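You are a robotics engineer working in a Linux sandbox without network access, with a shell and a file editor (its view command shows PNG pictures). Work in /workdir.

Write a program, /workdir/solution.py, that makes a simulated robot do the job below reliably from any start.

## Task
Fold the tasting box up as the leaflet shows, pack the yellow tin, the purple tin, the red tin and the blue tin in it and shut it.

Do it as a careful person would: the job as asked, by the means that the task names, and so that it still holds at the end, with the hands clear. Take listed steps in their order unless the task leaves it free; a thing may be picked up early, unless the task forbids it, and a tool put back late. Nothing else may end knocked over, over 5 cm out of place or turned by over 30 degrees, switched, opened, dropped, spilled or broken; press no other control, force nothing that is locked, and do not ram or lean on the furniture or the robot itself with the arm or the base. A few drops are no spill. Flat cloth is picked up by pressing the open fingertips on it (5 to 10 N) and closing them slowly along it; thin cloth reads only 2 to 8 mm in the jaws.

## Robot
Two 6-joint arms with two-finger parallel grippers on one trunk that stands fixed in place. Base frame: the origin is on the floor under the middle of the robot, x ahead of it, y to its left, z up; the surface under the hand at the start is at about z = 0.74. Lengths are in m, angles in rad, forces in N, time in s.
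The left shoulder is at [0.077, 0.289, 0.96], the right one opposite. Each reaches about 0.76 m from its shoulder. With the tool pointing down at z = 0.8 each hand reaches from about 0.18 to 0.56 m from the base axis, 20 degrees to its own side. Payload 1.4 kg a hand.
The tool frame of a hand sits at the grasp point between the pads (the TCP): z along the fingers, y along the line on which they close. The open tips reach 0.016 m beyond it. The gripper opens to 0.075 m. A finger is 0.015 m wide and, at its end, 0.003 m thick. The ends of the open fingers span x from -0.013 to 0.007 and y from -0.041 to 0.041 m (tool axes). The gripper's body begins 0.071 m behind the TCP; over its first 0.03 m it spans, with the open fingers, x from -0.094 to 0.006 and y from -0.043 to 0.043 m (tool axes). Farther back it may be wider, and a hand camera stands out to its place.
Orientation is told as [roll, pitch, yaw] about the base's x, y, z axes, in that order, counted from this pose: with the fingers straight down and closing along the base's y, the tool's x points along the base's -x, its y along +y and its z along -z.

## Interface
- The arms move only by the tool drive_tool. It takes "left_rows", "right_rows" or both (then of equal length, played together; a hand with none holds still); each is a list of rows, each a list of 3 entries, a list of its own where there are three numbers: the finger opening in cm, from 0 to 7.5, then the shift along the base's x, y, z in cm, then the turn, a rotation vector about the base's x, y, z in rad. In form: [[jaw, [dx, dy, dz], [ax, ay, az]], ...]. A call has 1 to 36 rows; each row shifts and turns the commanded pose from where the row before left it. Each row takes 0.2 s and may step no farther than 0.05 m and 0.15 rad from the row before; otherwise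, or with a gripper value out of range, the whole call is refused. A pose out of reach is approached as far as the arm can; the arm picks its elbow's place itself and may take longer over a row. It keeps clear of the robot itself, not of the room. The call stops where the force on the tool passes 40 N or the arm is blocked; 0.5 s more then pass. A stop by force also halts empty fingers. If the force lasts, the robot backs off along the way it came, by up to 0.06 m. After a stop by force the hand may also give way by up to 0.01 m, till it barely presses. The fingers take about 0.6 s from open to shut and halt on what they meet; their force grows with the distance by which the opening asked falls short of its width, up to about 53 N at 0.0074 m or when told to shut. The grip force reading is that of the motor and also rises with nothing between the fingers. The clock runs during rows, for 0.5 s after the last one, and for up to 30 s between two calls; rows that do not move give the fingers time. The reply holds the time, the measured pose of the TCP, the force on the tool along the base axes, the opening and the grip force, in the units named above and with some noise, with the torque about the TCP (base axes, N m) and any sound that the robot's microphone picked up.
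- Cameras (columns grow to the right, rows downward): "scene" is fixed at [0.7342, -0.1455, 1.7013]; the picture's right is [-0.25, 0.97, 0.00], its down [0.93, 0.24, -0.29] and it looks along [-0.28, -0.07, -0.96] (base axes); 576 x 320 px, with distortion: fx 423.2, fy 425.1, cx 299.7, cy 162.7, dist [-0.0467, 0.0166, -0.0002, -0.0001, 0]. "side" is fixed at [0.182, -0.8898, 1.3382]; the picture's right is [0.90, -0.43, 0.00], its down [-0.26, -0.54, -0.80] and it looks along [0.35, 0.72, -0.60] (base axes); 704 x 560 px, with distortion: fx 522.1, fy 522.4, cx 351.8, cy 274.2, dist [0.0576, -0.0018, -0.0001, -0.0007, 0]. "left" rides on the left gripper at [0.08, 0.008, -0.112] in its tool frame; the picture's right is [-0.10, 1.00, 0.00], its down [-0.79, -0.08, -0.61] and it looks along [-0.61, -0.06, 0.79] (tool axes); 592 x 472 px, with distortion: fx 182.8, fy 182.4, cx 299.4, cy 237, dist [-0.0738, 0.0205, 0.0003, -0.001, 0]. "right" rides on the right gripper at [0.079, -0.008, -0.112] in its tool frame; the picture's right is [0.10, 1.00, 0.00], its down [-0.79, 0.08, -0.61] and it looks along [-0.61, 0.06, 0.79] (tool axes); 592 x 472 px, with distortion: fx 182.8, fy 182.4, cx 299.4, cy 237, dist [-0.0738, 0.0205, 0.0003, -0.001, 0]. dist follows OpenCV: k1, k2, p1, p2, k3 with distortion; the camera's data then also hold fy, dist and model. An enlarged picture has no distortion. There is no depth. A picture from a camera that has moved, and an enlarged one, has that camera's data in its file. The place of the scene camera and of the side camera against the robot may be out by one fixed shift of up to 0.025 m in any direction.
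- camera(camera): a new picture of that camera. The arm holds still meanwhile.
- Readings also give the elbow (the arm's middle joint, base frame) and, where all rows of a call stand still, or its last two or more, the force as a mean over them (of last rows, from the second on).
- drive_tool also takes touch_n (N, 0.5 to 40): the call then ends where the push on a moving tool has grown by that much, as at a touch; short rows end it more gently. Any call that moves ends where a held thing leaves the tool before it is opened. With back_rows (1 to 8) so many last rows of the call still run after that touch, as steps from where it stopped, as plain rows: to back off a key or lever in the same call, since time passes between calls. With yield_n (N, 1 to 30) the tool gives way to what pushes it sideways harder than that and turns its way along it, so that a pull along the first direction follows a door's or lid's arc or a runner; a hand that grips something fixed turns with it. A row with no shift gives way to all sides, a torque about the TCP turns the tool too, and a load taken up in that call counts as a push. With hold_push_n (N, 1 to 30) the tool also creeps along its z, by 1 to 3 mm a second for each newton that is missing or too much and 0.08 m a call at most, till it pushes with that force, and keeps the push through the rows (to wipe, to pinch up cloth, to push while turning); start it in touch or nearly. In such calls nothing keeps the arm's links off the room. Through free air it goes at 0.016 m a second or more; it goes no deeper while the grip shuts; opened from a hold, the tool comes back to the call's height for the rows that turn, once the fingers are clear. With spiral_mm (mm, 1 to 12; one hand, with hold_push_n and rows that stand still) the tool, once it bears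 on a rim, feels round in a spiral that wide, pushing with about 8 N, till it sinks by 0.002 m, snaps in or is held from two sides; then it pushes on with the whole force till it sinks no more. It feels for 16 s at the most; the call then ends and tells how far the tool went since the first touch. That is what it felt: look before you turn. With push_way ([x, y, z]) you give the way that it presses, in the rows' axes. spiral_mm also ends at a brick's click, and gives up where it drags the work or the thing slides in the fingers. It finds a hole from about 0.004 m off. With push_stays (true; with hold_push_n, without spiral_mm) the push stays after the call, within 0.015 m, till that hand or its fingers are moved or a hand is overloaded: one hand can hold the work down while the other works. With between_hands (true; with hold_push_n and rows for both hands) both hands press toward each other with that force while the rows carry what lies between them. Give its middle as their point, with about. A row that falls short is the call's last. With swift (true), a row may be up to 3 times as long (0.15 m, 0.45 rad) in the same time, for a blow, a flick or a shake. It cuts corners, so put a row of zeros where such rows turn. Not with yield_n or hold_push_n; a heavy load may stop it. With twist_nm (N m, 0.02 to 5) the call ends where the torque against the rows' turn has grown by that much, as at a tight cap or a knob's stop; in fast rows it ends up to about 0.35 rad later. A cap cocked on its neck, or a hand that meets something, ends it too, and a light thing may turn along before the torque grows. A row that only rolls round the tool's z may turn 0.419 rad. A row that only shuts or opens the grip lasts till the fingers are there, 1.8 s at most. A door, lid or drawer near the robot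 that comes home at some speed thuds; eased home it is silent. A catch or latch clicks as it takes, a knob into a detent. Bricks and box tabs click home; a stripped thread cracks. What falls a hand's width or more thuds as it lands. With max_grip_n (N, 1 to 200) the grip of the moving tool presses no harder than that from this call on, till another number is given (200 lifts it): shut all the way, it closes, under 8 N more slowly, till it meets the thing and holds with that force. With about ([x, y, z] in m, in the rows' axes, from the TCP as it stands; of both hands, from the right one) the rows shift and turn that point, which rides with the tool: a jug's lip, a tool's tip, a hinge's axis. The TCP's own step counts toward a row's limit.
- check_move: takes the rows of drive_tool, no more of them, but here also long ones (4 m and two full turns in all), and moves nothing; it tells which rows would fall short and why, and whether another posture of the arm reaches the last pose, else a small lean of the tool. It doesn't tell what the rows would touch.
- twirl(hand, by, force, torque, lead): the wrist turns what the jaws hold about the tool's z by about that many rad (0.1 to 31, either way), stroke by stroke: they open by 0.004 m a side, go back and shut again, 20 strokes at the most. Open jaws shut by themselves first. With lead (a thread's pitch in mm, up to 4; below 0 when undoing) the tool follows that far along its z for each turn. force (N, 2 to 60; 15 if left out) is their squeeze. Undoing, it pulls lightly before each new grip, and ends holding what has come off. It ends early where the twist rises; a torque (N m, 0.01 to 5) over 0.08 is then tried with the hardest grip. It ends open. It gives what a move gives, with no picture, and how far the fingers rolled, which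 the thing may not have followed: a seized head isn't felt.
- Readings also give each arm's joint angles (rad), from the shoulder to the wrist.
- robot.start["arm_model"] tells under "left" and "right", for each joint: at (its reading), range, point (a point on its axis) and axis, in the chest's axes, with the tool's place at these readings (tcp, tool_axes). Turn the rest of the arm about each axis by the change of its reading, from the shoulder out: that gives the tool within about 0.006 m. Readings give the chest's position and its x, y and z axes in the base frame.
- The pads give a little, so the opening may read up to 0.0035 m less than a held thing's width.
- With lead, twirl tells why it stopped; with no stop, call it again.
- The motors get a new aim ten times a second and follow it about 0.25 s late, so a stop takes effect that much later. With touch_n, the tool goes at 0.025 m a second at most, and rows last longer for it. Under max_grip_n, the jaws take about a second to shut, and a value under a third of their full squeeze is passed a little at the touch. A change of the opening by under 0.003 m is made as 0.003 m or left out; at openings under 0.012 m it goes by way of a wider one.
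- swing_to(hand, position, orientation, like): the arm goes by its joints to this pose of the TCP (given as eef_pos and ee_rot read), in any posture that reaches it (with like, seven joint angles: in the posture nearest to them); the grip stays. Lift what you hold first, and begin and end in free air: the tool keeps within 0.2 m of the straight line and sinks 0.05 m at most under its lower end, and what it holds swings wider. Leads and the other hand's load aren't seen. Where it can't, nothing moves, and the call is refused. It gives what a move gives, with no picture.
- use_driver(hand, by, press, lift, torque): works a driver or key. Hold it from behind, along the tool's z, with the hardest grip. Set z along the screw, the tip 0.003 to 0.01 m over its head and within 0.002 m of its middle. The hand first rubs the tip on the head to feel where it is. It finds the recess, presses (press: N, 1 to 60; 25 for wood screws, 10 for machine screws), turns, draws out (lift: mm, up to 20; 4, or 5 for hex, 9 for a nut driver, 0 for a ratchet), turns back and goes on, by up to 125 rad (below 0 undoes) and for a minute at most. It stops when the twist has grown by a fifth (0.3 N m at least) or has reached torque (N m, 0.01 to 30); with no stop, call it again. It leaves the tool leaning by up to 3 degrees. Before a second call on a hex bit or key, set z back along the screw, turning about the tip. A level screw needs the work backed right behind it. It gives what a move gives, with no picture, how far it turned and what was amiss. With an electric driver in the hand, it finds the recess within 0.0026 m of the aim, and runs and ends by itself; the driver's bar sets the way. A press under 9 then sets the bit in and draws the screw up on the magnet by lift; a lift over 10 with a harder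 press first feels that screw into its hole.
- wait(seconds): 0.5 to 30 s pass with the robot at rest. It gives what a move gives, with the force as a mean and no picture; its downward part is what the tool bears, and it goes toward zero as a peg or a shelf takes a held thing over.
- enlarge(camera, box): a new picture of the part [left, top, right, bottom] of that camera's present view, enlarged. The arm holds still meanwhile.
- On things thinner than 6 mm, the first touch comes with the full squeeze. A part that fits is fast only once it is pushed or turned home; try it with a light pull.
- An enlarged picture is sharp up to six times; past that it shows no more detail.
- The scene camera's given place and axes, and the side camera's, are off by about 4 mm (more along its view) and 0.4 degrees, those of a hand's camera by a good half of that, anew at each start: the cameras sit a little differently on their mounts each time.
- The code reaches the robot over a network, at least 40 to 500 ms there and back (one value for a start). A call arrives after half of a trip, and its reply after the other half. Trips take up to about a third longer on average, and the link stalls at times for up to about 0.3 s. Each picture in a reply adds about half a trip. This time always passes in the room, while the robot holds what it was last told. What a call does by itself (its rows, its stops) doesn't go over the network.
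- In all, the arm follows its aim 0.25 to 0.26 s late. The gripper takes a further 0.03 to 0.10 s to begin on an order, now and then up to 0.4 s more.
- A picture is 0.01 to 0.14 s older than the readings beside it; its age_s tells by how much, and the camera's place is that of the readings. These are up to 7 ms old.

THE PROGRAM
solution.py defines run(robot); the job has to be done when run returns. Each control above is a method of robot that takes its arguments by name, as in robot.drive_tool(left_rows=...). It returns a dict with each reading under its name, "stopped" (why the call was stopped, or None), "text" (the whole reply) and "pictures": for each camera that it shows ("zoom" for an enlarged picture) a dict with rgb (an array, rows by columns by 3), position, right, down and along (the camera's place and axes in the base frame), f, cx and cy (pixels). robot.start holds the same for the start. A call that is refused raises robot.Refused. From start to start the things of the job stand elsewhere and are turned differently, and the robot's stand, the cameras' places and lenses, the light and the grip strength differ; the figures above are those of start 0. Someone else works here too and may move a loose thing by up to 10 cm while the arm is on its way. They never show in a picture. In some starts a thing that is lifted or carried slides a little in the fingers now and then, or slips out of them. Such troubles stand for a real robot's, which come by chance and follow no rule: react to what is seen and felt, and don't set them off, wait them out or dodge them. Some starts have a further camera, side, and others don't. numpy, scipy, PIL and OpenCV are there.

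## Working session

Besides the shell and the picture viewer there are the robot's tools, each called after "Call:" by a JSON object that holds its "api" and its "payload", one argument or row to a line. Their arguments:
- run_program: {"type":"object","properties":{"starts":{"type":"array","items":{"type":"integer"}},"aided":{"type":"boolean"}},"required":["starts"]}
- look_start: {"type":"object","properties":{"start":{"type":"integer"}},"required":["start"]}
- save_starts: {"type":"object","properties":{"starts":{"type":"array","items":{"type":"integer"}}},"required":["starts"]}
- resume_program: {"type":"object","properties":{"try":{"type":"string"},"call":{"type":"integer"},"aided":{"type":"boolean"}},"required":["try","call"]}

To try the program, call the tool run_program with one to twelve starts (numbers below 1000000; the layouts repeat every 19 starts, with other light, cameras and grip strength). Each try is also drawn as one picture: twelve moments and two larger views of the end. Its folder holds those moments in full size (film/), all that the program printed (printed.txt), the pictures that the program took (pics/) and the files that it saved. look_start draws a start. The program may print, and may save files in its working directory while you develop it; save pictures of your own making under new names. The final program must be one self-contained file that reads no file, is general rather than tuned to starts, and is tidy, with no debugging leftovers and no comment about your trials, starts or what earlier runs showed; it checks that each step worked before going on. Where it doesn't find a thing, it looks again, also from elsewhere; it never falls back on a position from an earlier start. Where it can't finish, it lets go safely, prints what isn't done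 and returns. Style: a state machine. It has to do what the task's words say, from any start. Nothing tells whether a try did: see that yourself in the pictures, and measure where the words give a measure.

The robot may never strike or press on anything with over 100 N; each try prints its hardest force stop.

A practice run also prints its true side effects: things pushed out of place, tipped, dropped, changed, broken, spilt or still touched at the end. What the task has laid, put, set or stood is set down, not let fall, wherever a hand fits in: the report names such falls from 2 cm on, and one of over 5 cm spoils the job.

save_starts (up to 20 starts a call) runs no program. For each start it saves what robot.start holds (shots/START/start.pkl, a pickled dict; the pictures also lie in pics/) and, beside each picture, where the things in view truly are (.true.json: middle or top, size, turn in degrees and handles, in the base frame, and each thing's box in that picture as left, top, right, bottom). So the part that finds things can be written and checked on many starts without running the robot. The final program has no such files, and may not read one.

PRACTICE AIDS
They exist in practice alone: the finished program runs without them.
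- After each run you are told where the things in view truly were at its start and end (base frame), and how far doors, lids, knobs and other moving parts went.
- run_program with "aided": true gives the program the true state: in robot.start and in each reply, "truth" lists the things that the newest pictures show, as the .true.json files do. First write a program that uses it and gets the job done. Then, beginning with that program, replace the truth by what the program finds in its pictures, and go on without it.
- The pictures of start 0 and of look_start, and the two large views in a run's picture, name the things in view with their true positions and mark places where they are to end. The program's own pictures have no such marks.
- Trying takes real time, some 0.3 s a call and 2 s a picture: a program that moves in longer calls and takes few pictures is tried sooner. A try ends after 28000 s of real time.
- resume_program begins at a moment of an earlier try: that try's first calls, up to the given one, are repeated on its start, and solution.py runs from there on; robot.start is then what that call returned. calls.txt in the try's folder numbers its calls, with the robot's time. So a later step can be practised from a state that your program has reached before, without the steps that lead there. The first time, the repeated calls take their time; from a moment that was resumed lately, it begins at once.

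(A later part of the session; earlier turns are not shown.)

```bash
cd /workdir; cat src/d_see.py; cat dev/dbg.py dev/b.py
```

```text
# ---------------------------------------------------------------- seeing

def sample(image, pixels):
    pixels = np.asarray(pixels, np.float32)
    flat = pixels.reshape(len(pixels), -1, 2)
    values = cv2.remap(image, flat[..., 0], flat[..., 1], cv2.INTER_LINEAR, borderMode=cv2.BORDER_REPLICATE)
    return values.reshape(pixels.shape[:-1] + image.shape[2:])


class View:
    """A picture with its camera."""

    def __init__(self, picture):
        self.rgb = cv2.GaussianBlur(picture["rgb"].astype(np.float32), (0, 0), 0.7)
        self.eye = np.array(picture["position"], float)
        axes = np.column_stack([picture["right"], picture["down"], picture["along"]])
        self.axes = Rotation.from_matrix(axes).as_matrix()
        self.focal = np.array([picture["f"], picture.get("fy", picture["f"])])
        self.middle = np.array([picture["cx"], picture["cy"]])
        self.lens = np.array(picture.get("dist", np.zeros(5)), float)
        self.size = np.array(self.rgb.shape[1::-1])
        self.blocked = np.zeros(self.rgb.shape[:2], np.uint8)
        self.light = np.log(self.rgb.mean(axis=2) + 8)

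    def balance(self, grey):
        """grey is the table's colour; what is redder than that is warm."""
        self.even = (self.rgb * (grey[0] / grey)).astype(np.float32)
        red, blue = self.even[..., 0], self.even[..., 2]
        self.warm = red - blue
        self.warmth = self.warm / (red + blue + 16)

    def ground(self, pixels, height=TABLE):
        """The points at this height that the pixels show."""
        flat = cv2.undistortPoints(((pixels - self.middle) / self.focal).reshape(-1, 1, 2), np.eye(3), self.lens)[:, 0]
        rays = np.c_[flat, np.ones(len(flat))] @ self.axes.T
        return self.eye + rays * (height - self.eye[2]) / np.minimum(rays[:, 2:], -0.05)

    def card(self):
        """How much like card each pixel is, from 0 to 1."""
        return np.clip((self.warmth - 0.11) / 0.07, 0, 1) * np.clip((0.36 - self.warmth) / 0.07, 0, 1)

    def project(self, points, eye=None, axes=None):
        local = (points - (self.eye if eye is None else eye)) @ (self.axes if axes is None else axes)
        flat = local[..., :2] / np.maximum(local[..., 2:], 0.25 * np.linalg.norm(local, axis=-1, keepdims=True))
        x, y = flat[..., 0], flat[..., 1]
        k1, k2, p1, p2 = self.lens[:4]
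        r2 = x * x + y * y
        scale = 1 + k1 * r2 + k2 * r2 * r2
        bent = np.stack([x * scale + 2 * p1 * x * y + p2 * (r2 + 2 * x * x), y * scale + p1 * (r2 + 2 * y * y) + 2 * p2 * x * y], -1)
        return bent * self.focal + self.middle

    def block(self, balls, spare=2.0):
        """Marks the pixels that these balls hide."""
        for ball in balls:
            local = (ball[:3] - self.eye) @ self.axes
            far = np.linalg.norm(local)
            if far < ball[3] + 0.02 or local[2] < 0.1 * far:
                continue
            a = unit(np.cross(ball[:3] - self.eye, self.axes[:, 0] + 0.37 * self.axes[:, 1]))
            b = unit(np.cross(ball[:3] - self.eye, a))
            angles = np.arange(12) * np.pi / 6
            ring = ball[:3] + (ball[3] + spare * MM) * (np.outer(np.cos(angles), a) + np.outer(np.sin(angles), b))
            cv2.fillConvexPoly(self.blocked, np.round(self.project(ring)).astype(np.int32), 1)

    def block_trunk(self):
        """Marks the pixels that the beam in front of the robot hides."""
        for y in np.arange(-0.42, 0.41, 0.04):
            for x in (0.02, 0.08):
                corners = np.array([(x + a, y + b, z) for a in (0, 0.062) for b in (0, 0.04) for z in (0.78, 0.842)])
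                if (((corners - self.eye) @ self.axes[:, 2]) > 0.02).all():
                    cv2.fillConvexPoly(self.blocked, cv2.convexHull(np.round(self.project(corners)).astype(np.int32)), 1)

    def shows(self, pixels, border=4):
        inside = ((pixels > border) & (pixels < self.size - 1 - border)).all(axis=-1)
        return inside & (sample(self.blocked, pixels) == 0)


class Rims:
    """The points of the card's rims that a view should show, and the way out of the card at each."""

    def __init__(self, view, box, names):
        frames, parts = box.frames(), []
        for index, panel in enumerate(PANELS):
            if panel.name in names:
                R, t = frames[panel.name]
                look = (view.eye - t) @ R - panel.rim
                face = -np.sign(np.sum(look * panel.rim_normals, axis=1)) * np.sign(look[:, 2])
                flat = panel.rim + np.outer(face * CARD / 2, Z)
                points = flat @ R.T + t
                beyond = np.cross(np.cross(Z, panel.rim_normals), look)
                beyond *= np.sign(np.sum(beyond * (panel.rim_normals + np.outer(face, Z)), axis=1))[:, None]
                beyond = beyond / np.linalg.norm(beyond, axis=1, keepdims=True) @ R.T
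                parts.append((np.full(len(flat), index), points, np.cross(Z, panel.rim_normals) @ R.T, beyond,
                              np.abs(look[:, 2])))
        panel, points, along, beyond, over = (np.concatenate(part) for part in zip(*parts))
        pixels = view.project(points)
        tangent = view.project(points + MM * along) - pixels
        scale = np.linalg.norm(tangent, axis=1)
        normal = tangent[:, ::-1] * [1, -1] / (scale[:, None] + 1e-9)
        normal *= np.sign(np.sum(normal * (view.project(points + MM * beyond) - pixels), axis=1))[:, None]
        far = np.linalg.norm(points - view.eye, axis=1)
        probe = np.maximum(2.5 * MM, 2 * far / view.focal[0])[:, None]
        own, behind = np.split(box.hit(view.eye, np.vstack([points, points + probe * beyond])), 2)
        keep = view.shows(pixels) & (own > 1 - 6 * MM / far) & (behind > 1 + np.maximum(9 * MM / far, 6 * MM / (over + 1e-6)))
        self.panel, self.points, self.pixels, self.normal = panel[keep], points[keep], pixels[keep], normal[keep]
        self.outline = np.isinf(behind[keep])
        self.weight = np.minimum(1.0, scale[keep] * 5 / 3)

    def slopes(self, view, box):
        """How far (pixels) each point moves across its rim with the camera's place and turn, the box's, and each fold."""
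        pull = np.column_stack([np.sum((view.project(self.points + 1e-5 * way) - self.pixels) * self.normal, axis=1) / 1e-5
                                for way in np.eye(3)])
        columns = [-pull, -np.cross(self.points - view.eye, pull), pull[:, :2], np.cross(self.points - box.centre, pull)[:, 2:]]
        frames = box.frames()
        for index, panel in enumerate(PANELS):
            R, t = frames[panel.name]
            swing = np.cross(self.points - R @ panel.crease - t, pull) @ R @ np.cross(panel.out, Z)
            columns.append((swing * CARRIES[index, self.panel])[:, None])
        return np.hstack(columns)

    def contrast(self, view, reach):
        """How much like a rim (about 1 for a clear one) the picture is at each step of a pixel across each point."""
        steps = np.arange(-reach - 1, reach + 2)
        across = self.pixels[:, None] + steps[:, None] * self.normal[:, None]
        pixels = across[:, :, None] + np.array([-1.5, 0, 1.5])[:, None] * (self.normal[:, ::-1] * [1, -1])[:, None, None]
        warm, light = sample(view.warm, pixels).mean(axis=2), sample(view.light, pixels).mean(axis=2)
        cooler = (warm[:, :-2] - warm[:, 2:]) / (0.25 * np.exp(light[:, :-2]))
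        shade = (light[:, 2:] - light[:, :-2]) / 0.12
        shade = np.maximum(shade, -0.5 * shade)
        shown = view.shows(across[:, 1:-1])
        on_grey = self.outline & ((warm / np.exp(light))[:, -2:].min(axis=1) < 0.2)
        return np.where(on_grey[:, None], cooler, np.where(self.outline[:, None], np.maximum(cooler, 0.5 * shade), shade)) * shown

    def search(self, view, reach):
        """The offset (pixels) of the rim found across each point, and how far to trust it."""
        contrast = self.contrast(view, reach + 1)
        left, mid, right = contrast[:, :-2], contrast[:, 1:-1], contrast[:, 2:]
        steps = np.arange(-reach, reach + 1)
        merit = np.minimum(mid, 0.8) * (mid >= left) * (mid >= right) * (np.minimum(left, right) != 0) * np.exp(-0.5 * (steps / reach) ** 2)
        row, best = np.arange(len(merit)), merit.argmax(axis=1)
        left, mid, right = left[row, best], mid[row, best], right[row, best]
        offset = steps[best] + np.clip(0.5 * (right - left) / np.maximum(2 * mid - left - right, 1e-6), -0.5, 0.5)
        trust = np.clip((mid - 0.15) / 0.35, 0, 1) * (merit[row, best] > 0) * np.where(self.outline, 1.0, 0.4)
        return offset, trust * self.weight


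def fit_box(view, box, prior, names, reaches):
    """Moves the camera, the box and its folds until the rims of the named panels lie on those in the picture.

    prior is the covariance of the camera's place and turn, the box's place and yaw, and the folds. Gives the box, the
    change, its covariance, and how much of the outline was found and should have been.
    """
    spread, start, view = np.linalg.cholesky(prior), box, copy.copy(view)
    eye, axes, x = view.eye, view.axes, np.zeros(len(prior))
    for reach in reaches:
        rims = Rims(view, box, names)
        if rims.outline.sum() < 15:
            return start, np.zeros(len(prior)), prior, 0.0, 1.0
        offset, trust = rims.search(view, reach)
        slope, step = rims.slopes(view, box) @ spread, np.zeros(len(x))
        for width in (reach, reach / 2, reach / 3, reach / 4, reach / 4):
            weight = trust / (1 + ((offset - slope @ step) / max(width, 0.8)) ** 2) ** 2 / (0.7 + 0.25 * reach) ** 2
            system = slope.T @ (slope * weight[:, None]) + np.eye(len(x))
            step = np.linalg.solve(system, slope.T @ (weight * offset) - x)
        x = x + step
        change = spread @ x
        view.eye, view.axes = eye + change[:3], turn(change[3:6]) @ axes
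        box = Box(*(start.centre[:2] + change[6:8]), start.yaw + change[8],
                  {panel.name: start.folds[panel.name] + d for panel, d in zip(PANELS, change[9:])})
    found = (np.abs(offset - slope @ step) < 1.3) & (trust > 0.1)
    DEBUG[:] = (rims, offset, trust, found, view)  # DEV
    weight = rims.weight * rims.outline
    return box, change, spread @ np.linalg.solve(system, spread.T), weight @ found, weight.sum()


DEBUG = []  # DEV
def scan_fold(view, box, name, angles, names):
    """For each angle of a crease, how well the rims of the named panels are borne out by the picture."""
    scores = []
    for angle in angles:
        rims = Rims(view, box.folded({name: angle}), names)
        contrast = rims.contrast(view, 2) * [0.6, 0.9, 1, 0.9, 0.6] if len(rims.panel) else np.zeros((0, 1))
        scores.append(rims.weight @ (np.clip(contrast.max(axis=1), 0, 1) - np.where(rims.outline, 0.45, 0.3)))
    return np.array(scores)


def search_box(view, box, shifts, yaws):
    """The place among these shifts and turns of the box where it covers most card and has least card around it."""
    frames = box.frames()
    inside = np.vstack([(0.8 * p.rim[::4] + 0.2 * p.corners.mean(axis=0)) @ frames[p.name][0].T + frames[p.name][1] for p in PANELS])
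    grid = np.stack(np.meshgrid(np.arange(-380, 240, 18.0), np.arange(-190, 191, 18.0), [0.0]), -1).reshape(-1, 3)
    ground = box.centre + grid @ frames[None][0].T * MM
    covered = np.isfinite(box.hit(view.eye, ground))
    apart = np.linalg.norm(ground[:, None] - ground[covered], axis=2).min(axis=1)
    around = ground[(apart > 10 * MM) & (apart < 38 * MM)]
    points = np.vstack([inside, around]) - box.centre
    signs = np.r_[np.full(len(inside), 1 / len(inside)), np.full(len(around), -1 / len(around))]
    card = cv2.GaussianBlur(np.where(view.blocked > 0, 0, view.card() - 0.5).astype(np.float32), (0, 0), 2)
    card[[0, -1]] = card[:, [0, -1]] = 0
    best = (-np.inf, box)
    for yaw in yaws:
        scores = sample(card, view.project(points @ turn(yaw * Z).T + box.centre + shifts[:, None])) @ signs
        if scores.max() > best[0]:
            best = (scores.max(), box.place(*(box.centre + shifts[scores.argmax()])[:2], box.yaw + yaw))
    return best[1]


def square_grid(half, step):
    steps = np.arange(-half, half + step / 2, step)
    return np.stack(np.meshgrid(steps, steps, [0.0]), -1).reshape(-1, 3)


TINS = {"yellow": (43, 7, 0.48), "purple": (283, 22, 0.2), "red": (6, 11, 0.38), "blue": (219, 18, 0.25)}
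TIN_RADIUS, TIN_HEIGHT = 0.024, 0.033
RING = np.array([heading(angle) for angle in np.arange(24) * np.pi / 12])


def find_tin(view, colour, floor=TABLE):
    """Where the foot of a tin stands and how much of its outline bears that out, from 0 to 1."""
    hue, spread, least = TINS[colour]
    hsv = cv2.cvtColor(view.even, cv2.COLOR_RGB2HSV)
    mask = (np.abs(wrap((hsv[..., 0] - hue) * DEG)) < spread * DEG) & (hsv[..., 1] > least) & (hsv[..., 1] * hsv[..., 2] > 10)
    _, labels, stats, middles = cv2.connectedComponentsWithStats(mask.astype(np.uint8))
    coloured = np.argwhere((labels > 0) & (stats[labels, cv2.CC_STAT_AREA] > 4))[:, ::-1]
    shape, best = np.vstack([0.023 * RING, 0.023 * RING + 0.025 * Z, 0.022 * RING + TIN_HEIGHT * Z]), (None, 0.0)
    for label in 1 + np.argsort(-stats[1:, cv2.CC_STAT_AREA])[:5]:
        first = view.ground(middles[label], floor + TIN_HEIGHT / 2)[0] - TIN_HEIGHT / 2 * Z
        size = np.sqrt(cv2.contourArea(cv2.convexHull(view.project(first + shape).astype(np.float32))))
        pixels = coloured[np.linalg.norm(coloured - middles[label], axis=1) < 1.1 * size]
        if not max(15, 0.25 * size ** 2) < len(pixels) < 1.6 * size ** 2 or not 0.1 < first[0] < 0.85 or abs(first[1]) > 0.6:
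            continue
        ends = pixels[(pixels @ RING[:, :2].T).argmax(axis=0)]
        shown, reach = view.shows(ends + 2 * RING[:, :2], 1), np.sum(ends * RING[:, :2], axis=1) + 0.3

        def misses(shift):
            return ((view.project(first + shape + [*shift, 0]) @ RING[:, :2].T).max(axis=0) - reach) * shown / (1.2 + 0.05 * size)

        fit = least_squares(misses, [0, 0], loss="soft_l1", x_scale=0.01)
        share = np.mean(shown & (np.abs(fit.fun) < 1))
        if share > best[1]:
            best = (first + [*fit.x, 0], share)
    return best


FINGER_OUTLINE = np.array([(-43, 0, -40), (-20.5, 0, -5), (-5, 0, 14.3), (6.5, 0, 14.3), (6.5, 2.66, 14.3), (8, 6.55, -14.4),
                           (8, 19.3, -45)]) * MM


def camera_slip(view, pose, gap):
    """How far (tool axes) a hand's camera sits from its given place, by the outline of the fingers in its picture."""
    edges, counts = np.diff(FINGER_OUTLINE, axis=0), [8, 7, 4, 2, 8, 10]
    half = np.vstack([a + np.outer((np.arange(n) + 0.5) / n, e) for a, e, n in zip(FINGER_OUTLINE, edges, counts)]) + gap / 2 * Y
    ways = np.repeat(edges, counts, axis=0) / 20
    points = pose.p + np.vstack([half, half * [1, -1, 1]]) @ pose.R.T
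    ways = np.vstack([ways, ways * [-1, 1, -1]]) @ pose.R.T
    slip, rows = np.zeros(3), np.arange(len(points))
    for reach in (9, 6, 3, 2):
        pixels = view.project(points - slip)
< truncated lines 261-337 >
...wn are fitted, then the others are sought."""
        unknown = [name for name in NAMES if self.doubt(name) > 6 * DEG]
        known = [name for name in NAMES if not any(name in carried_by(each) for each in unknown)]
        first = copy.deepcopy(self)
        first.fit(view, known, (14, 9, 5, 3, 2))
        if not unknown:
            return first
        placed = first.placed(view)
        for name in unknown:
            loose = {each for other in unknown[unknown.index(name) + 1:] for each in carried_by(other)}
            steps = np.arange(-50 if "ear" in name else 0, 136, 2.5) * DEG - self.box.folds[name]
            scores = scan_fold(placed, first.box, name, self.box.folds[name] + steps, set(carried_by(name)) - loose)
            scores -= np.log(1 + (steps / self.doubt(name)) ** 2)
            best = scores.argmax()
            likely = np.exp(0.7 * (scores - scores[best]))
            doubt = np.sqrt(np.average((steps - steps[best]) ** 2, weights=likely))
            first.box = first.box.folded({name: self.box.folds[name] + steps[best]})
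            first.expect(name, first.box.folds[name] / DEG, max(4, doubt / DEG))
        first.moved(0.001, 0.3 * DEG)
        first.fit(view, NAMES, (4, 3, 2))
        return first


class Eyes:
    """Takes pictures and keeps the belief."""

    def __init__(self, body):
        self.body, self.belief, self.mounts, self.greys = body, Belief(), {}, {}
        self.tins, self.seen = {}, None

    @property
    def box(self):
        return self.belief.box

    def picture(self, camera):
        return self.body.robot.camera(camera=camera)["pictures"][camera]

    def view(self, arm=None):
        """A new picture of a hand's camera or the scene camera, with the arms masked."""
        name = arm.name if arm else "scene"
        view = View(self.picture(name))
        view.arm, view.mount = arm, (view.eye, view.axes)
        if arm:
            read = arm.read
            if name not in self.mounts:
                self.mounts[name] = ((view.eye - read.p) @ read.R + camera_slip(view, read, arm.gap), read.R.T @ view.axes)
            view.mount, view.joints = self.mounts[name], arm.joints(arm.now) - arm.offset
            self.belief.spread[Belief.PASSING[name], Belief.PASSING[name]] += np.diag(Belief.PASSING_SPREAD ** 2)
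        view = self.belief.placed(view)
        for other in self.body.arms:
            view.block(other.balls(other.now, other.gap), 2 if other is arm else 10)
        view.block_trunk()
        pixels = view.project(square_grid(0.3, 0.01) * [0.55, 1, 0] + [0.42, -0.05, TABLE])
        colours = sample(view.rgb, pixels)[view.shows(pixels)] + 1
        if len(colours) > (800 if name in self.greys else 50):
            ranked = colours[np.argsort(colours[:, 0] / colours[:, 2])]
            self.greys[name] = np.median(ranked[len(ranked) // 10:len(ranked) // 5], axis=0)
        view.balance(self.greys.get(name, np.array([1.15, 1.08, 1.0])))
        return view

    def spot_tins(self, view, colours, least=0.5):
        """Notes where a view shows these tins; gives those that it does show."""
        found = {colour: find_tin(view, colour) for colour in colours}
        found = {colour: place for colour, (place, share) in found.items() if share >= least}
        self.tins.update(found)
        return found

    def follow_tins(self):
        """Notes the tins that the newest look shows well away from where they were."""
        for colour, known in list(self.tins.items()):
            place, share = find_tin(self.seen, colour)
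            if share >= 0.6 and np.linalg.norm(place - known) > 0.03:
                self.tins[colour] = place

    def look(self, arm=None, far=0.12, turned=30 * DEG):
        """Looks at the box, and seeks it that far around if it is not where it should be; tells whether it was found."""
        whole = self.view(arm)
        view = copy.copy(whole)
        view.blocked = whole.blocked.copy()
        view.block([np.r_[place + TIN_HEIGHT / 2 * Z, 0.029] for place in self.tins.values()], 3)
        self.belief.moved(0.002, 0.6 * DEG)
        best = self.belief.after(view)
        if best.share < 0.8:
            place = search_box(view, self.box, square_grid(far, far / 15), np.linspace(-turned, turned, 17))
            if np.linalg.norm(place.centre - best.box.centre) > 0.008 or abs(place.yaw - best.box.yaw) > 4 * DEG:
                other = copy.deepcopy(self.belief)
                other.box = place
                other.forget(Belief.BOX, [0.02, 0.02, 6 * DEG])
                best = max(best, other.after(view), key=lambda belief: belief.found * belief.share)
        self.share = best.share
        if best.share > 0.5:
            self.belief = best
            for each in self.body.arms:
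                each.correct(best.offset(each))
        self.seen = self.belief.placed(whole)
        return best.share > 0.5


# ---- development helpers
import pickle, sys, io, base64, time, zlib, traceback
np.set_printoptions(precision=3, suppress=True, linewidth=170)
OPT = dict(fix=False, until=None, probe=(), resume=None, quiet=False, tries=None)
J = [None]; _LOG = []
def log(*a, loud=False):
    line = ' '.join(map(str, a)); _LOG.append(line)
    if loud and not OPT['quiet']: print(line[:150])
    if not OPT['quiet']:
        with open('log.txt', 'a') as f: f.write(line + '\n')
def _where():
    f = sys._getframe(1); names = []
    while f:
        n = f.f_code.co_name
        if n[0] not in '_<' and n not in ('go', 'send', 'queue', 'to', 'follow', 'swing', 'by', 'stay', 'rise', 'look', 'view', 'see', 'drive_tool', 'clamp'): names.append(n)
        f = f.f_back
    return '<'.join(names[:2]) if names[0] in ('land', 'travel', 'lift_off', 'hover', 'rest', 'swing_flap', 'step') else names[0]
def _short(k): return ''.join(w[0] for w in k.split())
def _names(T): return {t['name'].replace('tasting box ', '').replace('lid wing', 'wing').replace('lid flap', 'tuck'): t for t in T or []}
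def probe(tag='', want=None):
    job = J[0]; th = {}; want = want or OPT.get('want') or ()
    for cam in OPT.get('cams') or ('scene', 'right', 'left'):
        th.update(_names(job.body.robot.camera(camera=cam).get('truth')))
        if all(w in map(_short, th) for w in want): break
    t = th.get('tasting box'); a = {_short(k): t_['now'] for k, t_ in th.items() if 'now' in t_}
    extra = ''
    if all(k in a for k in ('fw', 'wt', 'iw')) and 'iw' in want:
        f, w, i = np.cumsum([a['fw'], a['wt'], a['iw']]) * DEG; extra = 'tab u %.2f z %.2f' % (81.5 + 50 * np.cos(f) + 7 * np.cos(w) + 50.8 * np.cos(i), 1.5 + 50 * np.sin(f) + 7 * np.sin(w) + 50.8 * np.sin(i))
    log('      true', tag, ' '.join('%s=%.1f' % (k, v) for k, v in a.items() if (k in want if want else abs(v) > 0.6)), extra, t and '%s tilt %.0f' % (t['centre'][:2], t['tilt']))
_go = Body.go
def _loud_go(self, carrying=False, **options):
    moving = [a for a in self.arms if a.steps]; where = _where()
    try:
        _go(self, carrying, **options)
    finally:
        b = J[0].box; A = np.array([b.u, b.v, Z]); f = lambda v: ','.join('%.0f' % x for x in v)
        log('%4.0f %s' % (self.reading['t'], where), *['%s g%.1f/%.0f at %s P %s F %s off %s' % (a.name[0].upper(), a.gap / MM, a.grip, f(A @ (a.now.tip - b.centre) / MM), f(A @ a.push), f(A @ a.force), f(A @ (a.now.tip - a.aim.tip) / MM)) for a in moving])
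    if where.split('<')[-1] in OPT['probe']: probe()
Body.go = _loud_go
_send = Body.send
def _loud_send(self, *a):
    out = _send(self, *a); r = self.reading
    odd = [l[:110] for l in r['text'].split('\n') if l and not l.startswith(('left_', 'right_', 't:', 'chest', 'left joints', 'right joints', 'truth'))]
    if odd: log('   * t%.0f' % r['t'], *odd[:2])
    if r['stopped']:
        m = re.search(r'row (\d+)', r['stopped']); k = out[min(int(m[1]), len(out)) - 1] if m else out[-1]
        for arm, tr in a[0].items(): log('     stop', arm.name[0], 'cmd-read', (tr[k][0].p - arm.read.p) * 1000, turn_of(tr[k][0].R @ arm.read.R.T), 'F', arm.force, 'gap', arm.gap, arm.grip)
    elif OPT.get('drift'):
        for arm in a[0]:
            if not arm.push.any(): log('     drift', arm.name[0], (arm.read.p - arm.sent.p) * 1000, turn_of(arm.read.R @ arm.sent.R.T))
    return out
Body.send = _loud_send
_regain = Arm.regain
def _loud_regain(self):
    a = (self.read.p - self.sent.p) * 1000; _regain(self); log('   regain', self.name[0], a, (self.read.p - self.sent.p) * 1000, turn_of(self.read.R @ self.sent.R.T), self.astray, 't%.0f' % self.body.reading['t'])
Arm.regain = _loud_regain
Arm.astray = Arm.afloat = False
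_queue = Arm.queue; _warned = [np.zeros(3)]
def _loud_queue(self, aim, jaw, push, point):
    _queue(self, aim, jaw, push, point)
    if np.linalg.norm(aim.tip - _warned[0]) < 0.015: return
    o = self.body.other(self); A = self.balls(aim, max(jaw, min(self.gap, 0.02))); job = J[0]
    g = dict(joint=self.margin(aim) / 10, trunk=gap_to_trunk(A[:HAND]) - 0.022, self=gap_between(A[:HAND], A[-5:]) - 0.036, other=gap_between(A, o.balls(o.aim, o.jaw)) - 0.008,
             leaflet=job.table.gap(A).min() - 0.004 if job.table else 1, tins=1 if _where() in ('pick', 'carry') else gap_to_tins(A, job.tins.values()) - 0.002)
    bad = {k: round(float(v) * 1000) for k, v in g.items() if v < 0}
    if bad: _warned[0] = aim.tip; log('!!', _where(), self.name[0], aim.tip, bad)
Arm.queue = _loud_queue
class _P(pickle.Pickler):
    def persistent_id(self, o):
        if isinstance(o, type) and globals().get(o.__name__) is o: return o.__name__
        if o is J[0].body.robot: return 'robot'
        if isinstance(o, View): return 'view'
        if isinstance(o, State): return 'State.' + o.name
        if isinstance(o, dict) and 'rgb' in o: return 'view'
def freeze(job):
    f = io.BytesIO(); _P(f).dump(job); return zlib.compress(f.getvalue())
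def thaw(blob, robot):
    class U(pickle.Unpickler):
        def persistent_load(self, n): return robot if n == 'robot' else None if n == 'view' else State[n[6:]] if n.startswith('State.') else globals()[n]
    return U(io.BytesIO(zlib.decompress(blob))).load()
def _picture(self, camera):
    r = self.body.robot.camera(camera=camera); self.truth = r.get('truth'); self.count = getattr(self, 'count', 0) + 1
    p = dict(r['pictures'][camera]); p['rgb'] = cv2.imencode('.png', p['rgb'])[1]
    pickle.dump(dict(cam=camera, picture=p, truth=self.truth, job=freeze(J[0]), where=_where()), open('look%03d.pkl' % self.count, 'wb'))
    return r['pictures'][camera]
Eyes.picture = _picture
def _report(self, arm, loose):
    b = self.box; th = _names(self.truth); t = th.get('tasting box')
    log('  look%d %s q%.2f' % (self.count, arm.name[0] if arm else 's', self.share), '%.3f %.3f %.0f' % (*b.centre[:2], b.yaw / DEG), 'err %.0f %.0f %.0f%s' % (*((b.centre - t['centre'])[:2] * 1000), wrap(b.yaw - (t['yaw'] - 90) * DEG) / DEG, ' tilt %.0f' % t['tilt'] if t['tilt'] else '') if t else '',
        ' '.join('%s=%.0f~%.0f/%s' % (_short(k), b.folds[k] / DEG, self.belief.doubt(k) / DEG, '%.0f' % th[k]['now'] if k in th else '?') for k in b.folds if k != 'base' and (k in loose or k in th and abs(th[k]['now'] - b.folds[k] / DEG) > 4)))
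_look = Eyes.look
def _loud_look(self, arm=None, *a, **k):
    loose = [n for n in NAMES if self.belief.doubt(n) > 3.5 * DEG]
    ok = _look(self, arm, *a, **k); _report(self, arm, loose)
    if OPT['fix']:
        for n, t in _names(self.truth).items():
            if 'now' in t and n in NAMES and abs(t['now'] - self.box.folds[n] / DEG) > 4: self.belief.expect(n, t['now'], 1.5)
    return ok
Eyes.look = _loud_look
_spot = Eyes.spot_tins
def _loud_spot(self, view, colours, *a):
    out = _spot(self, view, colours, *a); T = [t for t in self.truth or [] if t['name'] == 'tin']
    def near(p):
        t = min(T, key=lambda t: np.linalg.norm((p - t['centre'])[:2])); return 'err %.0f %.0f z%.3f tilt %.0f' % (*((p - t['centre'])[:2] * 1000), t['centre'][2], t['tilt'])
    if colours: log('  tins%d' % self.count, *['%s %s' % (c[0], '%.3f %.3f %s;' % (*out[c][:2], near(out[c]) if T else '') if c in out else '-;') for c in colours])
    return out
Eyes.spot_tins = _loud_spot
class _Halt(Exception): pass
def _wrap_state(name):
    f = getattr(Job, name)
    def _state(self):
        if OPT['until'] == name or OPT['tries'] is not None and sum(self.failures.values()) > OPT['tries']: raise _Halt
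        if not OPT['quiet']: open('save_%s_%d.bin' % (name, self.failures[self.state]), 'wb').write(freeze(self))
        log('== %s t%.1f cpu %.0f' % (name, self.body.reading['t'], time.process_time()))
        try: return f(self)
        except Trouble as e:
            log('TROUBLE %s t%.0f %s: %s' % (name, self.body.reading['t'], [fr.name for fr in traceback.extract_tb(e.__traceback__) if fr.name[0] != '_'][-3:], e), loud=True); raise
    setattr(Job, name, _state)
for _s in list(State)[:-1]: _wrap_state(_s.name.lower())
def _mark(name):
    f = getattr(Job, name); n = [0]
    def _marked(self, *a, **k):
        if not any(arm.steps for arm in self.body.arms):
            open('save_%s_%d.bin' % (name, n[0]), 'wb').write(freeze(self)); n[0] += 1; log('== %s t%.1f' % (name, self.body.reading['t']))
        return f(self, *a, **k)
    setattr(Job, name, _marked)
def run(robot):
    for name in () if OPT['quiet'] else ('seat_tabs', 'roll_front', 'raise_lid', 'fold_wing', 'fold_tuck', 'raise_back', 'bring_lid_over', 'tuck_in'): _mark(name)
    job = J[0] = thaw(base64.b64decode(OPT['resume']), robot) if OPT['resume'] else Job(robot); t0 = time.time()
    if OPT['resume']: job.failures = dict.fromkeys(State, 0)
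    try: globals().get('experiment', Job.run)(job)
    except _Halt: pass
    log('END %s t%.0f real %.0f cpu %.0f looks %d' % (job.state.name, job.body.reading['t'], time.time() - t0, time.process_time(), job.eyes.count), loud=True)
#!/usr/bin/env python3
# b.py [final] [fix=True] [until=state] [probe=a,b] [tries=n] [resume=RUN:state[_k]] [with=file]
import sys,glob,re,base64,os
os.chdir('/workdir')
src=''.join(open(f).read() for f in sorted(glob.glob('src/*.py'))); A=dict((a.split('=')+[''])[:2] for a in sys.argv[1:])
if 'final' in A:
    open('solution.py','w').write(''.join(l for l in src.splitlines(True) if '# DEV' not in l)); sys.exit()
if 'with' in A: src+=open(A.pop('with')).read()
src+=open('dev/dbg.py').read(); opt={}
for k,v in A.items():
    if k=='resume':
        run,name=v.split(':'); d=glob.glob(f'runs/{run}*')[0]; name,n=(name[:-2],int(name[-1])) if name[-1].isdigit() else (name,0)
        opt[k]=base64.b64encode(open(f'{d}/save_{name}_{n}.bin','rb').read())
        t=[float(m) for m in re.findall(r'== %s t([\d.]+)'%name,open(d+'/log.txt').read())][n]; print(d,t)
        for l in open(d+'/calls.txt'):
            m=re.findall(r'\d+\.\d+',l)
            if m and -0.3<float(m[0])-t<4: print(l[:70].rstrip())
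    else: opt[k]=v.split(',') if k in('probe','want','cams') else v if k=='until' else eval(v)
open('solution.py','w').write(src+'OPT.update(%r)\n'%opt)
```

```bash
cd /workdir; sed -n 255,342p src/d_see.py
```

```text
    ways = np.repeat(edges, counts, axis=0) / 20
    points = pose.p + np.vstack([half, half * [1, -1, 1]]) @ pose.R.T
    ways = np.vstack([ways, ways * [-1, 1, -1]]) @ pose.R.T
    slip, rows = np.zeros(3), np.arange(len(points))
    for reach in (9, 6, 3, 2):
        pixels = view.project(points - slip)
        normal = (view.project(points - slip + ways) - pixels)[:, ::-1] * [1, -1]
        normal *= np.sign(normal[0] @ (view.project(pose.p) - pixels[0])) / np.linalg.norm(normal, axis=1, keepdims=True)
        steps = np.arange(-reach - 2, reach + 3)
        profile = sample(view.rgb.mean(axis=2), pixels[:, None] + steps[:, None] * normal[:, None])
        rise = profile[:, 2:] - profile[:, :-2]
        best = rise[:, 1:-1].argmax(axis=1) + 1
        left, mid, right = rise[rows, best - 1], rise[rows, best], rise[rows, best + 1]
        found = pixels + (steps[best + 1] + np.clip(0.5 * (right - left) / np.maximum(2 * mid - left - right, 1e-6), -0.5, 0.5))[:, None] * normal
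        trust = np.clip((mid - 5) / 10, 0, 1)
        slip = least_squares(lambda s: np.r_[2 * trust * np.sum((view.project(points - s) - found) * normal, axis=1), s / 0.004],
                             slip, loss="cauchy", x_scale=MM).x
    return slip @ pose.R


class Belief:
    """Where the box is, how it is folded and how far the arms and the scene camera are off, with the covariance."""

    BOX, FOLDS, SCENE = slice(0, 3), slice(3, 3 + len(PANELS)), slice(20, 26)
    LASTING, PASSING = {"left": slice(26, 32), "right": slice(32, 38)}, {"left": slice(38, 44), "right": slice(44, 50)}
    PASSING_SPREAD = np.array([0.15, 0.2, 0.25, 0.45, 0.45, 0.3]) * DEG

    def __init__(self):
        lasting = np.array([0.5, 0.7, 0.9, 1.8, 1.8, 2.5]) * DEG
        self.box, self.errors, self.found, self.share = Box(0.38, -0.1, 90 * DEG), np.zeros(50), 0.0, 0.0
        self.spread = np.diag(np.r_[np.ones(3), [0.1 * DEG] * len(PANELS), [0.013] * 3, [0.3 * DEG] * 3, lasting, lasting,
                                    np.tile(self.PASSING_SPREAD, 2)] ** 2)

    def offset(self, arm):
        return self.errors[self.LASTING[arm.name]] + self.errors[self.PASSING[arm.name]]

    def forget(self, part, spread):
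        self.spread[part, :] = self.spread[:, part] = 0
        self.spread[part, part] = np.diag(np.square(spread))

    def moved(self, shift=0.003, yaw=1 * DEG, to=None):
        """The box may have moved by about this much, from where it was or from the place given."""
        self.box = self.box if to is None else self.box.place(*to)
        self.spread[self.BOX, self.BOX] += np.diag(np.square([shift, shift, yaw]))

    def expect(self, name, angle, doubt):
        """A crease should now stand at about this angle (degrees)."""
        index = 3 + NAMES.index(name)
        self.box = self.box.folded({name: angle * DEG})
        self.forget(slice(index, index + 1), [doubt * DEG])

    def doubt(self, name):
        index = 3 + NAMES.index(name)
        return np.sqrt(self.spread[index, index])

    def placed(self, view):
        """The view with its camera where it is believed to be."""
        view = copy.copy(view)
        if view.arm:
            hand = view.arm.pose(view.joints + self.offset(view.arm))
            view.eye, view.axes = hand.p + hand.R @ view.mount[0], hand.R @ view.mount[1]
        else:
            view.eye, view.axes = view.mount[0] + self.errors[20:23], turn(self.errors[23:26]) @ view.mount[1]
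        return view

    def fit(self, view, names, reaches):
        """Learns from the rims of the named panels in a view."""
        view, link = self.placed(view), np.zeros((26, len(self.errors)))
        link[6:, :20] = np.eye(20)
        if view.arm:
            link[:6, self.LASTING[view.arm.name]] = link[:6, self.PASSING[view.arm.name]] = view.arm.rates(view.joints, view.eye)
        else:
            link[:6, self.SCENE] = np.eye(6)
        prior = link @ self.spread @ link.T + np.diag(np.r_[[0.2 * MM] * 3, [0.1 * DEG] * 3, [1e-5] * 20] ** 2)
        self.box, change, spread, self.found, due = fit_box(view, self.box, prior, names, reaches)
        gain = np.linalg.solve(prior, link @ self.spread).T
        self.errors += gain @ change
        self.spread -= gain @ (prior - spread) @ gain.T
        self.spread = (self.spread + self.spread.T) / 2
        self.share = self.found / due

    def after(self, view):
        """The belief after a view: first the panels whose folds are known are fitted, then the others are sought."""
        unknown = [name for name in NAMES if self.doubt(name) > 6 * DEG]
        known = [name for name in NAMES if not any(name in carried_by(each) for each in unknown)]
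        first = copy.deepcopy(self)
        first.fit(view, known, (14, 9, 5, 3, 2))
        if not unknown:
```

```bash
cd /workdir; grep -n "TROUBLE\|fell\|\* t\|^== \|!!" runs/064_start1/log.txt | cut -c1-200 | head -24; echo; grep -n "TROUBLE\|fell\|\* t\|^== \|!!" runs/064_start2/log.txt | cut -c1-200 | head -20; echo; sed -n '/== pack/,$p' runs/064_start8/log.txt | cut -c1-170 | head -50
```

```text
1:== survey t0.0 cpu 0
14:== right_side t5.7 cpu 17
56:   * t103 right hand out of reach, approached as far as the arm can: row 7 (row 7: the arm would meet the robot's body; 
58:TROUBLE right_side t103 ['land', 'go', 'go']: the right hand fell short
67:== right_side t112.8 cpu 36
72:   * t137 right hand out of reach, approached as far as the arm can: row 7 (row 7: the arm would meet the robot's body; 
74:TROUBLE right_side t137 ['land', 'go', 'go']: the right hand fell short
83:== right_side t146.7 cpu 51
88:   * t171 right hand out of reach, approached as far as the arm can: row 7 (row 7: the arm would meet the robot's body; 
90:TROUBLE right_side t171 ['land', 'go', 'go']: the right hand fell short

1:== survey t0.0 cpu 1
14:== right_side t5.4 cpu 17
28:   * t52 right hand out of reach, approached as far as the arm can: row 6 (row 6: the arm would meet the robot's body; 
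30:TROUBLE right_side t52 ['make_room', 'drag', 'go']: the right hand fell short
40:== right_side t64.9 cpu 33
45:   * t90 right hand out of reach, approached as far as the arm can: row 6 (row 6: the arm would meet the robot's body; 
47:TROUBLE right_side t90 ['make_room', 'drag', 'go']: the right hand fell short
57:== right_side t103.1 cpu 48
62:   * t129 right hand out of reach, approached as far as the arm can: row 6 (row 6: the arm would meet the robot's body; 
64:TROUBLE right_side t129 ['make_room', 'drag', 'go']: the right hand fell short

== pack t471.3 cpu 35
   regain r [ 1.235 -7.018 -9.855] [-0.565 -0.818 -1.655] [-0.002 -0.     0.   ] False t475
 475 rest<pack R g75.1/0 at -361,67,162 P 0,0,0 F -1,0,-1 off -1,1,-2
 478 pick L g75.1/0 at 312,-138,55 P 0,0,0 F -0,-0,1 off 0,0,3
  tins40 y 0.516 0.239 err -6 3 z0.756 tilt 0;
 480 pick L g69.9/0 at 323,-135,15 P 0,0,0 F -0,0,-0 off -1,-1,3
 482 pick L g46.2/28 at 323,-134,13 P 0,0,0 F -1,1,0 off -1,-0,1
 487 carry L g46.2/28 at -35,-35,85 P 0,0,0 F -0,0,-0 off -0,1,0
  look41 l q0.77 0.378 -0.083 89 err 0 -1 1 
 491 carry L g46.2/28 at -34,-34,18 P 0,0,-3 F -3,-4,5 off 2,2,2
 494 carry L g58.5/0 at -34,-35,82 P 0,0,0 F -5,-4,-1 off 1,1,-6
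  tins42 y 0.413 -0.116 err 6 -1 z0.759 tilt 0;
 498 pick L g75.1/0 at 347,10,53 P 0,0,0 F -1,1,1 off 1,-3,2
  tins43 p 0.370 0.271 err -6 0 z0.756 tilt 0;
 500 pick L g69.9/0 at 355,15,13 P 0,0,0 F -1,0,0 off 1,-2,2
 502 pick L g46.6/28 at 355,15,12 P 0,0,0 F 0,0,1 off 1,-2,1
 507 carry L g46.6/28 at -34,32,84 P 0,0,0 F -0,0,1 off -2,-0,0
  look44 l q0.92 0.380 -0.085 89 err 2 -3 1 
 511 carry L g46.6/28 at -32,32,16 P 0,0,-3 F -3,-1,5 off 0,-0,2
 513 carry L g57.7/0 at -31,34,79 P 0,0,0 F 5,4,-1 off 2,2,-7
  tins45 p 0.352 -0.114 err 9 -0 z0.759 tilt 0;
 519 pick L g74.7/0 at 230,-160,55 P 0,0,0 F -1,1,0 off 1,-0,4
  tins46 r 0.547 0.152 err -1 -0 z0.756 tilt 0;
 521 pick L g69.9/0 at 242,-161,15 P 0,0,0 F 0,-0,0 off 0,-0,4
 523 pick L g47.0/28 at 241,-159,11 P 0,0,0 F 1,-0,0 off -0,1,-0
 532 carry L g47.0/29 at 31,-33,82 P 0,0,0 F 1,1,-0 off 3,-0,-1
  look47 l q0.78 0.379 -0.084 88 err 1 -2 0 
 536 carry L g47.0/29 at 29,-34,17 P 0,0,-3 F 2,2,2 off 1,-1,3
 538 carry L g57.7/0 at 29,-33,83 P 0,0,0 F -6,-6,0 off 0,-0,-3
  tins48 r 0.386 -0.088 err -21 27 z0.759 tilt 0;
 549 pick L g74.7/0 at -5,-7,53 P 0,0,0 F -0,-0,-0 off 0,0,2
  tins49 r 0.415 -0.059 err 3 -5 z0.759 tilt 0;
 550 pick L g74.7/0 at -4,-7,77 P 0,0,0 F 4,5,-1 off 1,1,-4
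 555 pick L g74.7/0 at 24,-32,56 P 0,0,0 F -0,0,0 off -1,1,5
  tins50 r 0.389 -0.084 err -18 31 z0.759 tilt 0;
 557 pick L g74.7/0 at 26,-31,77 P 0,0,0 F 2,2,-2 off 1,2,-4
 562 pick L g74.7/0 at -3,-11,57 P 0,0,0 F 1,-0,1 off -2,-0,6
  tins51 r 0.416 -0.057 err 4 -3 z0.759 tilt 0;
 563 pick L g74.7/0 at -0,-8,77 P 0,0,0 F -0,0,0 off 1,2,-5
 568 pick L g74.7/0 at 25,-36,57 P 0,0,0 F 0,-1,-0 off -2,-1,6
  tins52 r 0.411 -0.057 err -1 -3 z0.759 tilt 0;
 570 pick L g69.9/0 at 26,-31,16 P 0,0,0 F 0,0,0 off -0,-1,4
 573 pick L g46.6/28 at 26,-30,13 P 0,0,0 F -1,-0,1 off -1,-1,2
 578 carry L g46.6/28 at 283,-144,54 P 0,0,0 F -1,-0,-1 off -5,5,-4
 580 carry L g46.6/28 at 283,-146,48 P 0,0,-3 F -2,2,16 off -5,3,35
 582 carry L g46.6/28 at 285,-146,58 P 0,0,0 F -0,2,0 off -3,3,0
  look53 l q0.31 0.379 -0.084 88 err -103 -220 -10 
  look54 s q0.34 0.379 -0.084 88 err -103 -220 -10 
TROUBLE pack t582 ['park', 'carry', 'see']: the box is not in sight
```

```bash
cd /workdir; cat dev/lb.py dev/dry.py dev/ed.py; sed -n 48,58p runs/064_start1/log.txt | cut -c1-330; sed -n 22,30p runs/064_start2/log.txt | cut -c1-330
```

```text
import sys,glob,pickle
exec(''.join(open(f).read() for f in sorted(glob.glob('/workdir/src/*.py'))))
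L,R=Kinematics(1),Kinematics(-1)
def terms(arm,pose,jaw):
    m=arm.margin(pose)
    if m<-0.3: return np.array([m,0,0])
    b=arm.balls(pose,jaw); return np.array([m,gap_to_trunk(b[:HAND]),gap_between(b[:HAND],b[-5:])])
def ease(t): return min((t[0]-0.02)/0.2,(t[1]-0.032)/0.02,(t[2]-0.045)/0.02)
def worst(arm,poses): 
    T=np.array([terms(arm,p,j) for p,j in poses]).min(0); return ease(T),T
def wing(box,name,top=150):
    best=None
    for ahead in (0,15,30):
      for lean in (-12,0,12,24,36):
        for flip in (1,-1):
            P=[(flap_hold(box,name,a*DEG,flip,lean*DEG),0.003) for a in np.linspace(ahead,top,7)]
            g=box.gap(R.balls(P[-1][0],CARD),['lid'])
            P+=[(P[0][0],0.04),(R.eased(P[0][0].back(0.06)),0.04)]
            e,T=worst(R,P); e=min(e,1+g/0.004)
            if best is None or e>best[0]: best=(e,T,ahead,lean,flip,g)
    return best
def tuck(box):
    first=np.array([box.folds[n] for n in LID]); top=np.array([*(first[:2]-11*DEG),104*DEG])
    return worst(R,[(tuck_hold(box.folded(dict(zip(LID,a)))),0.003) for a in np.linspace(first,top,6)]+[(tuck_hold(box),0.05)])
def rest(box):
    a=worst(R,[(fingertips(box,R,(u,0,z),58),0) for u,z in((-200,38),(-148,0),(-85,40))])
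    b=worst(L,[(astride(box,(63,39),0,30),0.03),(astride(box,(74,47),50,0),0)]+[corner_hold(box.folded({'back wall':86*DEG}),o*DEG,t*DEG) for o,t in((28,55),(25,110),(11,105))])
    return a,b
if __name__=='__main__':
  for x,y,yaw in [(x,y,w) for x in (.355,.375,.395) for y in (.03,.06,.09) for w in (68,76,84)]:
    box=Box(x,y,yaw*DEG,{'back wall':15*DEG,'lid':38*DEG,'tuck':15*DEG})
    f=lambda r:'%5.1f(%.2f %2.0f %2.0f)'%(r[0],r[1][0],r[1][1]*1e3,min(99,r[1][2]*1e3))
    lw,rw=wing(box,'left wing'),wing(box,'right wing'); a,b=rest(box)
    print(x,y,yaw,'LW',f(lw),'%d,%d,%d'%lw[2:5],'RW',f(rw),'%d,%d,%d'%rw[2:5],'T',f(tuck(box)),'%.1f %.1f'%(a[0],b[0]))
# dry.py n n n: the whole job without contact or vision; tells of poses out of reach and near collisions
import sys,glob,os,pickle,time
exec(''.join(open(f).read() for f in sorted(glob.glob('/workdir/src/*.py')))+open('/workdir/dev/dbg.py').read())
os.makedirs('/tmp/dry',exist_ok=True); os.chdir('/tmp/dry'); OPT['quiet']=True
LAY=pickle.load(open('/workdir/dev/layouts.pkl','rb'))
class Fake:
    class Refused(Exception): pass
    def __init__(s,n):
        s.start={k:v for k,v in pickle.load(open(f'/workdir/shots/{n}/start.pkl','rb')).items() if k!='pictures'}; s.s=dict(s.start); s.n=0; s.grip=0
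    def drive_tool(s,left_rows=None,right_rows=None,**k):
        s.s=dict(s.s); s.n+=1; w=_where(); s.s['text']='heard: click, click' if 'press_wall_top' in w else ''
        for h,rows in(('left',left_rows),('right',right_rows)):
            if not rows: continue
            assert len(rows)<=36
            for j,d,a in rows: assert 0<=j<=7.5 and np.linalg.norm(d)<=5 and np.linalg.norm(a)<=0.15,(j,d,a)
            arm=getattr(J[0].body,h); q=arm.joints(arm.aim); P=arm.pose(q-arm.offset-JOINT_FLEX*(arm.torques(q,arm.aim,HAND_WEIGHT,HAND_MIDDLE)-arm.torques(q,arm.aim,arm.push,arm.point)))
            least=0.047 if w in('pick','carry') else 0.009 if w in('roll_front','seat_tabs','hold_front','slide') else 0.003
            s.s[h+'_eef_pos']=P.p.tolist(); s.s[h+'_ee_rot']=Rotation.from_matrix(P.R@DOWN).as_euler('xyz').tolist(); s.s[h+'_finger_gap']=max(j/100,least); s.s[h+'_grip_force']=30 if j==0 or w=='meet_edge' else 0; n=len(rows)
        s.s['t']+=0.2*n+0.8
        return s.s
def _look(self,*a): self.count=getattr(self,'count',0)+1; self.seen=None; return True
Eyes.look=_look; Eyes.view=lambda s,a=None:_look(s); Eyes.follow_tins=lambda s:0
Eyes.spot_tins=lambda s,v,c,l=0:{k:s.tins[k] for k in c}
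def _survey(self):
    self.eyes.belief.box=Box(*LAY[N][4]); self.tins.update({c:np.array([*p,TABLE]) for c,p in zip(np.roll(list(TINS),N),LAY[N][5])})
    T=self.table=Table.__new__(Table); T.near,T.left,T.leaflet,T.behind=LAY[N][:4]
    for arm,place in zip(self.body.arms,SURVEYS[0]): self.travel(arm,Pose(place,DOWN),OPEN).go()
    self.berths=plan_berths(self.body,T); print({k:np.round(np.array(v)*[1,1,1/DEG],3).tolist() for k,v in self.berths.items() if k in('front wall','lid')},'%.2f'%stage_ease(self.body,T,Box(*self.berths['lid']),'lid')); return State.RIGHT_SIDE
Job.survey=_survey
_carry=Hands.carry
def _c(self,colour,goal,height):
    m=self.plan_carry(colour,goal()); log('carry',colour[0],self.tins[colour][:2],goal()[:2],'m%.1f lean %.0f yaw %.0f %.0f'%(m[0],*np.array(m[1:])/DEG)); _carry(self,colour,goal,height)
Hands.carry=_c
for N in map(int,sys.argv[1:]):
    _LOG.clear(); print('---',N); OPT['tries']=0
    run(Fake(N)); open(f'dry{N}.txt','w').write('\n'.join(_LOG))
    seen=set()
    for l in _LOG:
        key=tuple(l.split()[:2]) if l.startswith('!!') else l
        if l.startswith(('!!','TROUBLE','END')) and key not in seen or l.startswith('carry') and float(l.split(' m')[1].split()[0])<0.3: print(l[:140])
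        seen.add(key)
    print('   carries',sum(l.startswith('carry') for l in _LOG),'drags',sum(' drag ' in l for l in _LOG)//5)
import os
os.chdir('/workdir')
A,B,D,E,F,G,H,I=['src/'+f for f in 'a_arm.py b_model.py d_see.py e_room.py f_poses.py g_hands.py h_folds.py i_job.py'.split()]
def sub(f,a,b,n=1):
    s=open(f).read(); assert s.count(a)>=1,('missing',f,a[:80]); assert n==0 or s.count(a)==n,(s.count(a),f,a[:80]); open(f,'w').write(s.replace(a,b))
def between(f,a,b,new):
    """replaces from the start of a up to the start of b"""
    s=open(f).read(); assert s.count(a)==1,(s.count(a),f,a[:80]); i=s.index(a); j=s.index(b,i+1) if b else len(s); open(f,'w').write(s[:i]+new+s[j:])
  89 drag L g0.0/43 at 115,-5,2 P 4,0,-8 F -5,-1,9 off -3,-2,-1 R g0.0/43 at -171,0,2 P 4,-1,-8 F -3,1,5 off -0,1,-1
  90 drag L g0.0/43 at 116,-5,3 P 4,1,-8 F -4,-0,8 off -1,-2,-0 R g0.0/43 at -169,-0,2 P 4,-1,-8 F -1,3,6 off 2,0,-1
  93 drag L g0.0/43 at 118,-3,97 P 0,0,0 F -0,-1,-2 off 2,2,-6 R g0.0/43 at -169,-0,99 P 0,0,0 F -1,-0,-1 off -0,0,-3
  look12 l q0.98 0.367 -0.074 89 err 14 2 0 
  94 side L g0.0/43 at 201,1,125 P 0,0,0 F -1,-4,-0 off 1,1,-5
  99 lift_flap R g74.9/0 at -1,97,69 P 0,0,0 F -3,1,0 off -1,-2,0
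  look13 r q0.98 0.361 -0.079 89 err 8 -3 0 
 101 meet_edge R g74.9/0 at 1,98,11 P 0,0,0 F 1,0,1 off 1,-2,2
   * t103 right hand out of reach, approached as far as the arm can: row 7 (row 7: the arm would meet the robot's body; 
 103 land<meet_edge R g74.5/0 at -1,100,1 P 0,0,-24 F -1,-1,22 off -1,-0,1
TROUBLE right_side t103 ['land', 'go', 'go']: the right hand fell short
  41 carry L g57.8/0 at 340,39,82 P 0,0,0 F 1,1,-1 off 0,1,-2
  tins8 p 0.299 0.225 err 3 -1 z0.756 tilt 0;
  43 drag L g0.0/40 at 330,64,163 P 0,0,0 F 1,3,-1 off 1,1,-1
  46 drag R g0.0/33 at -46,-0,71 P 0,0,0 F -2,1,0 off -1,-0,-2
  48 drag L g0.0/40 at 117,0,72 P 0,0,0 F 1,4,-0 off 2,0,-1
  50 drag L g0.0/40 at 116,-3,15 P 0,0,0 F 0,-1,2 off 1,-3,2 R g0.0/33 at -44,-2,15 P 0,0,0 F 1,0,1 off 1,-2,2
   * t52 right hand out of reach, approached as far as the arm can: row 6 (row 6: the arm would meet the robot's body; 
  52 drag L g0.0/40 at 117,-2,4 P 0,0,-8 F 0,1,9 off 2,-2,1 R g0.0/33 at -45,-0,3 P 0,0,-8 F -0,-1,6 off -0,-0,-0
TROUBLE right_side t52 ['make_room', 'drag', 'go']: the right hand fell short
```

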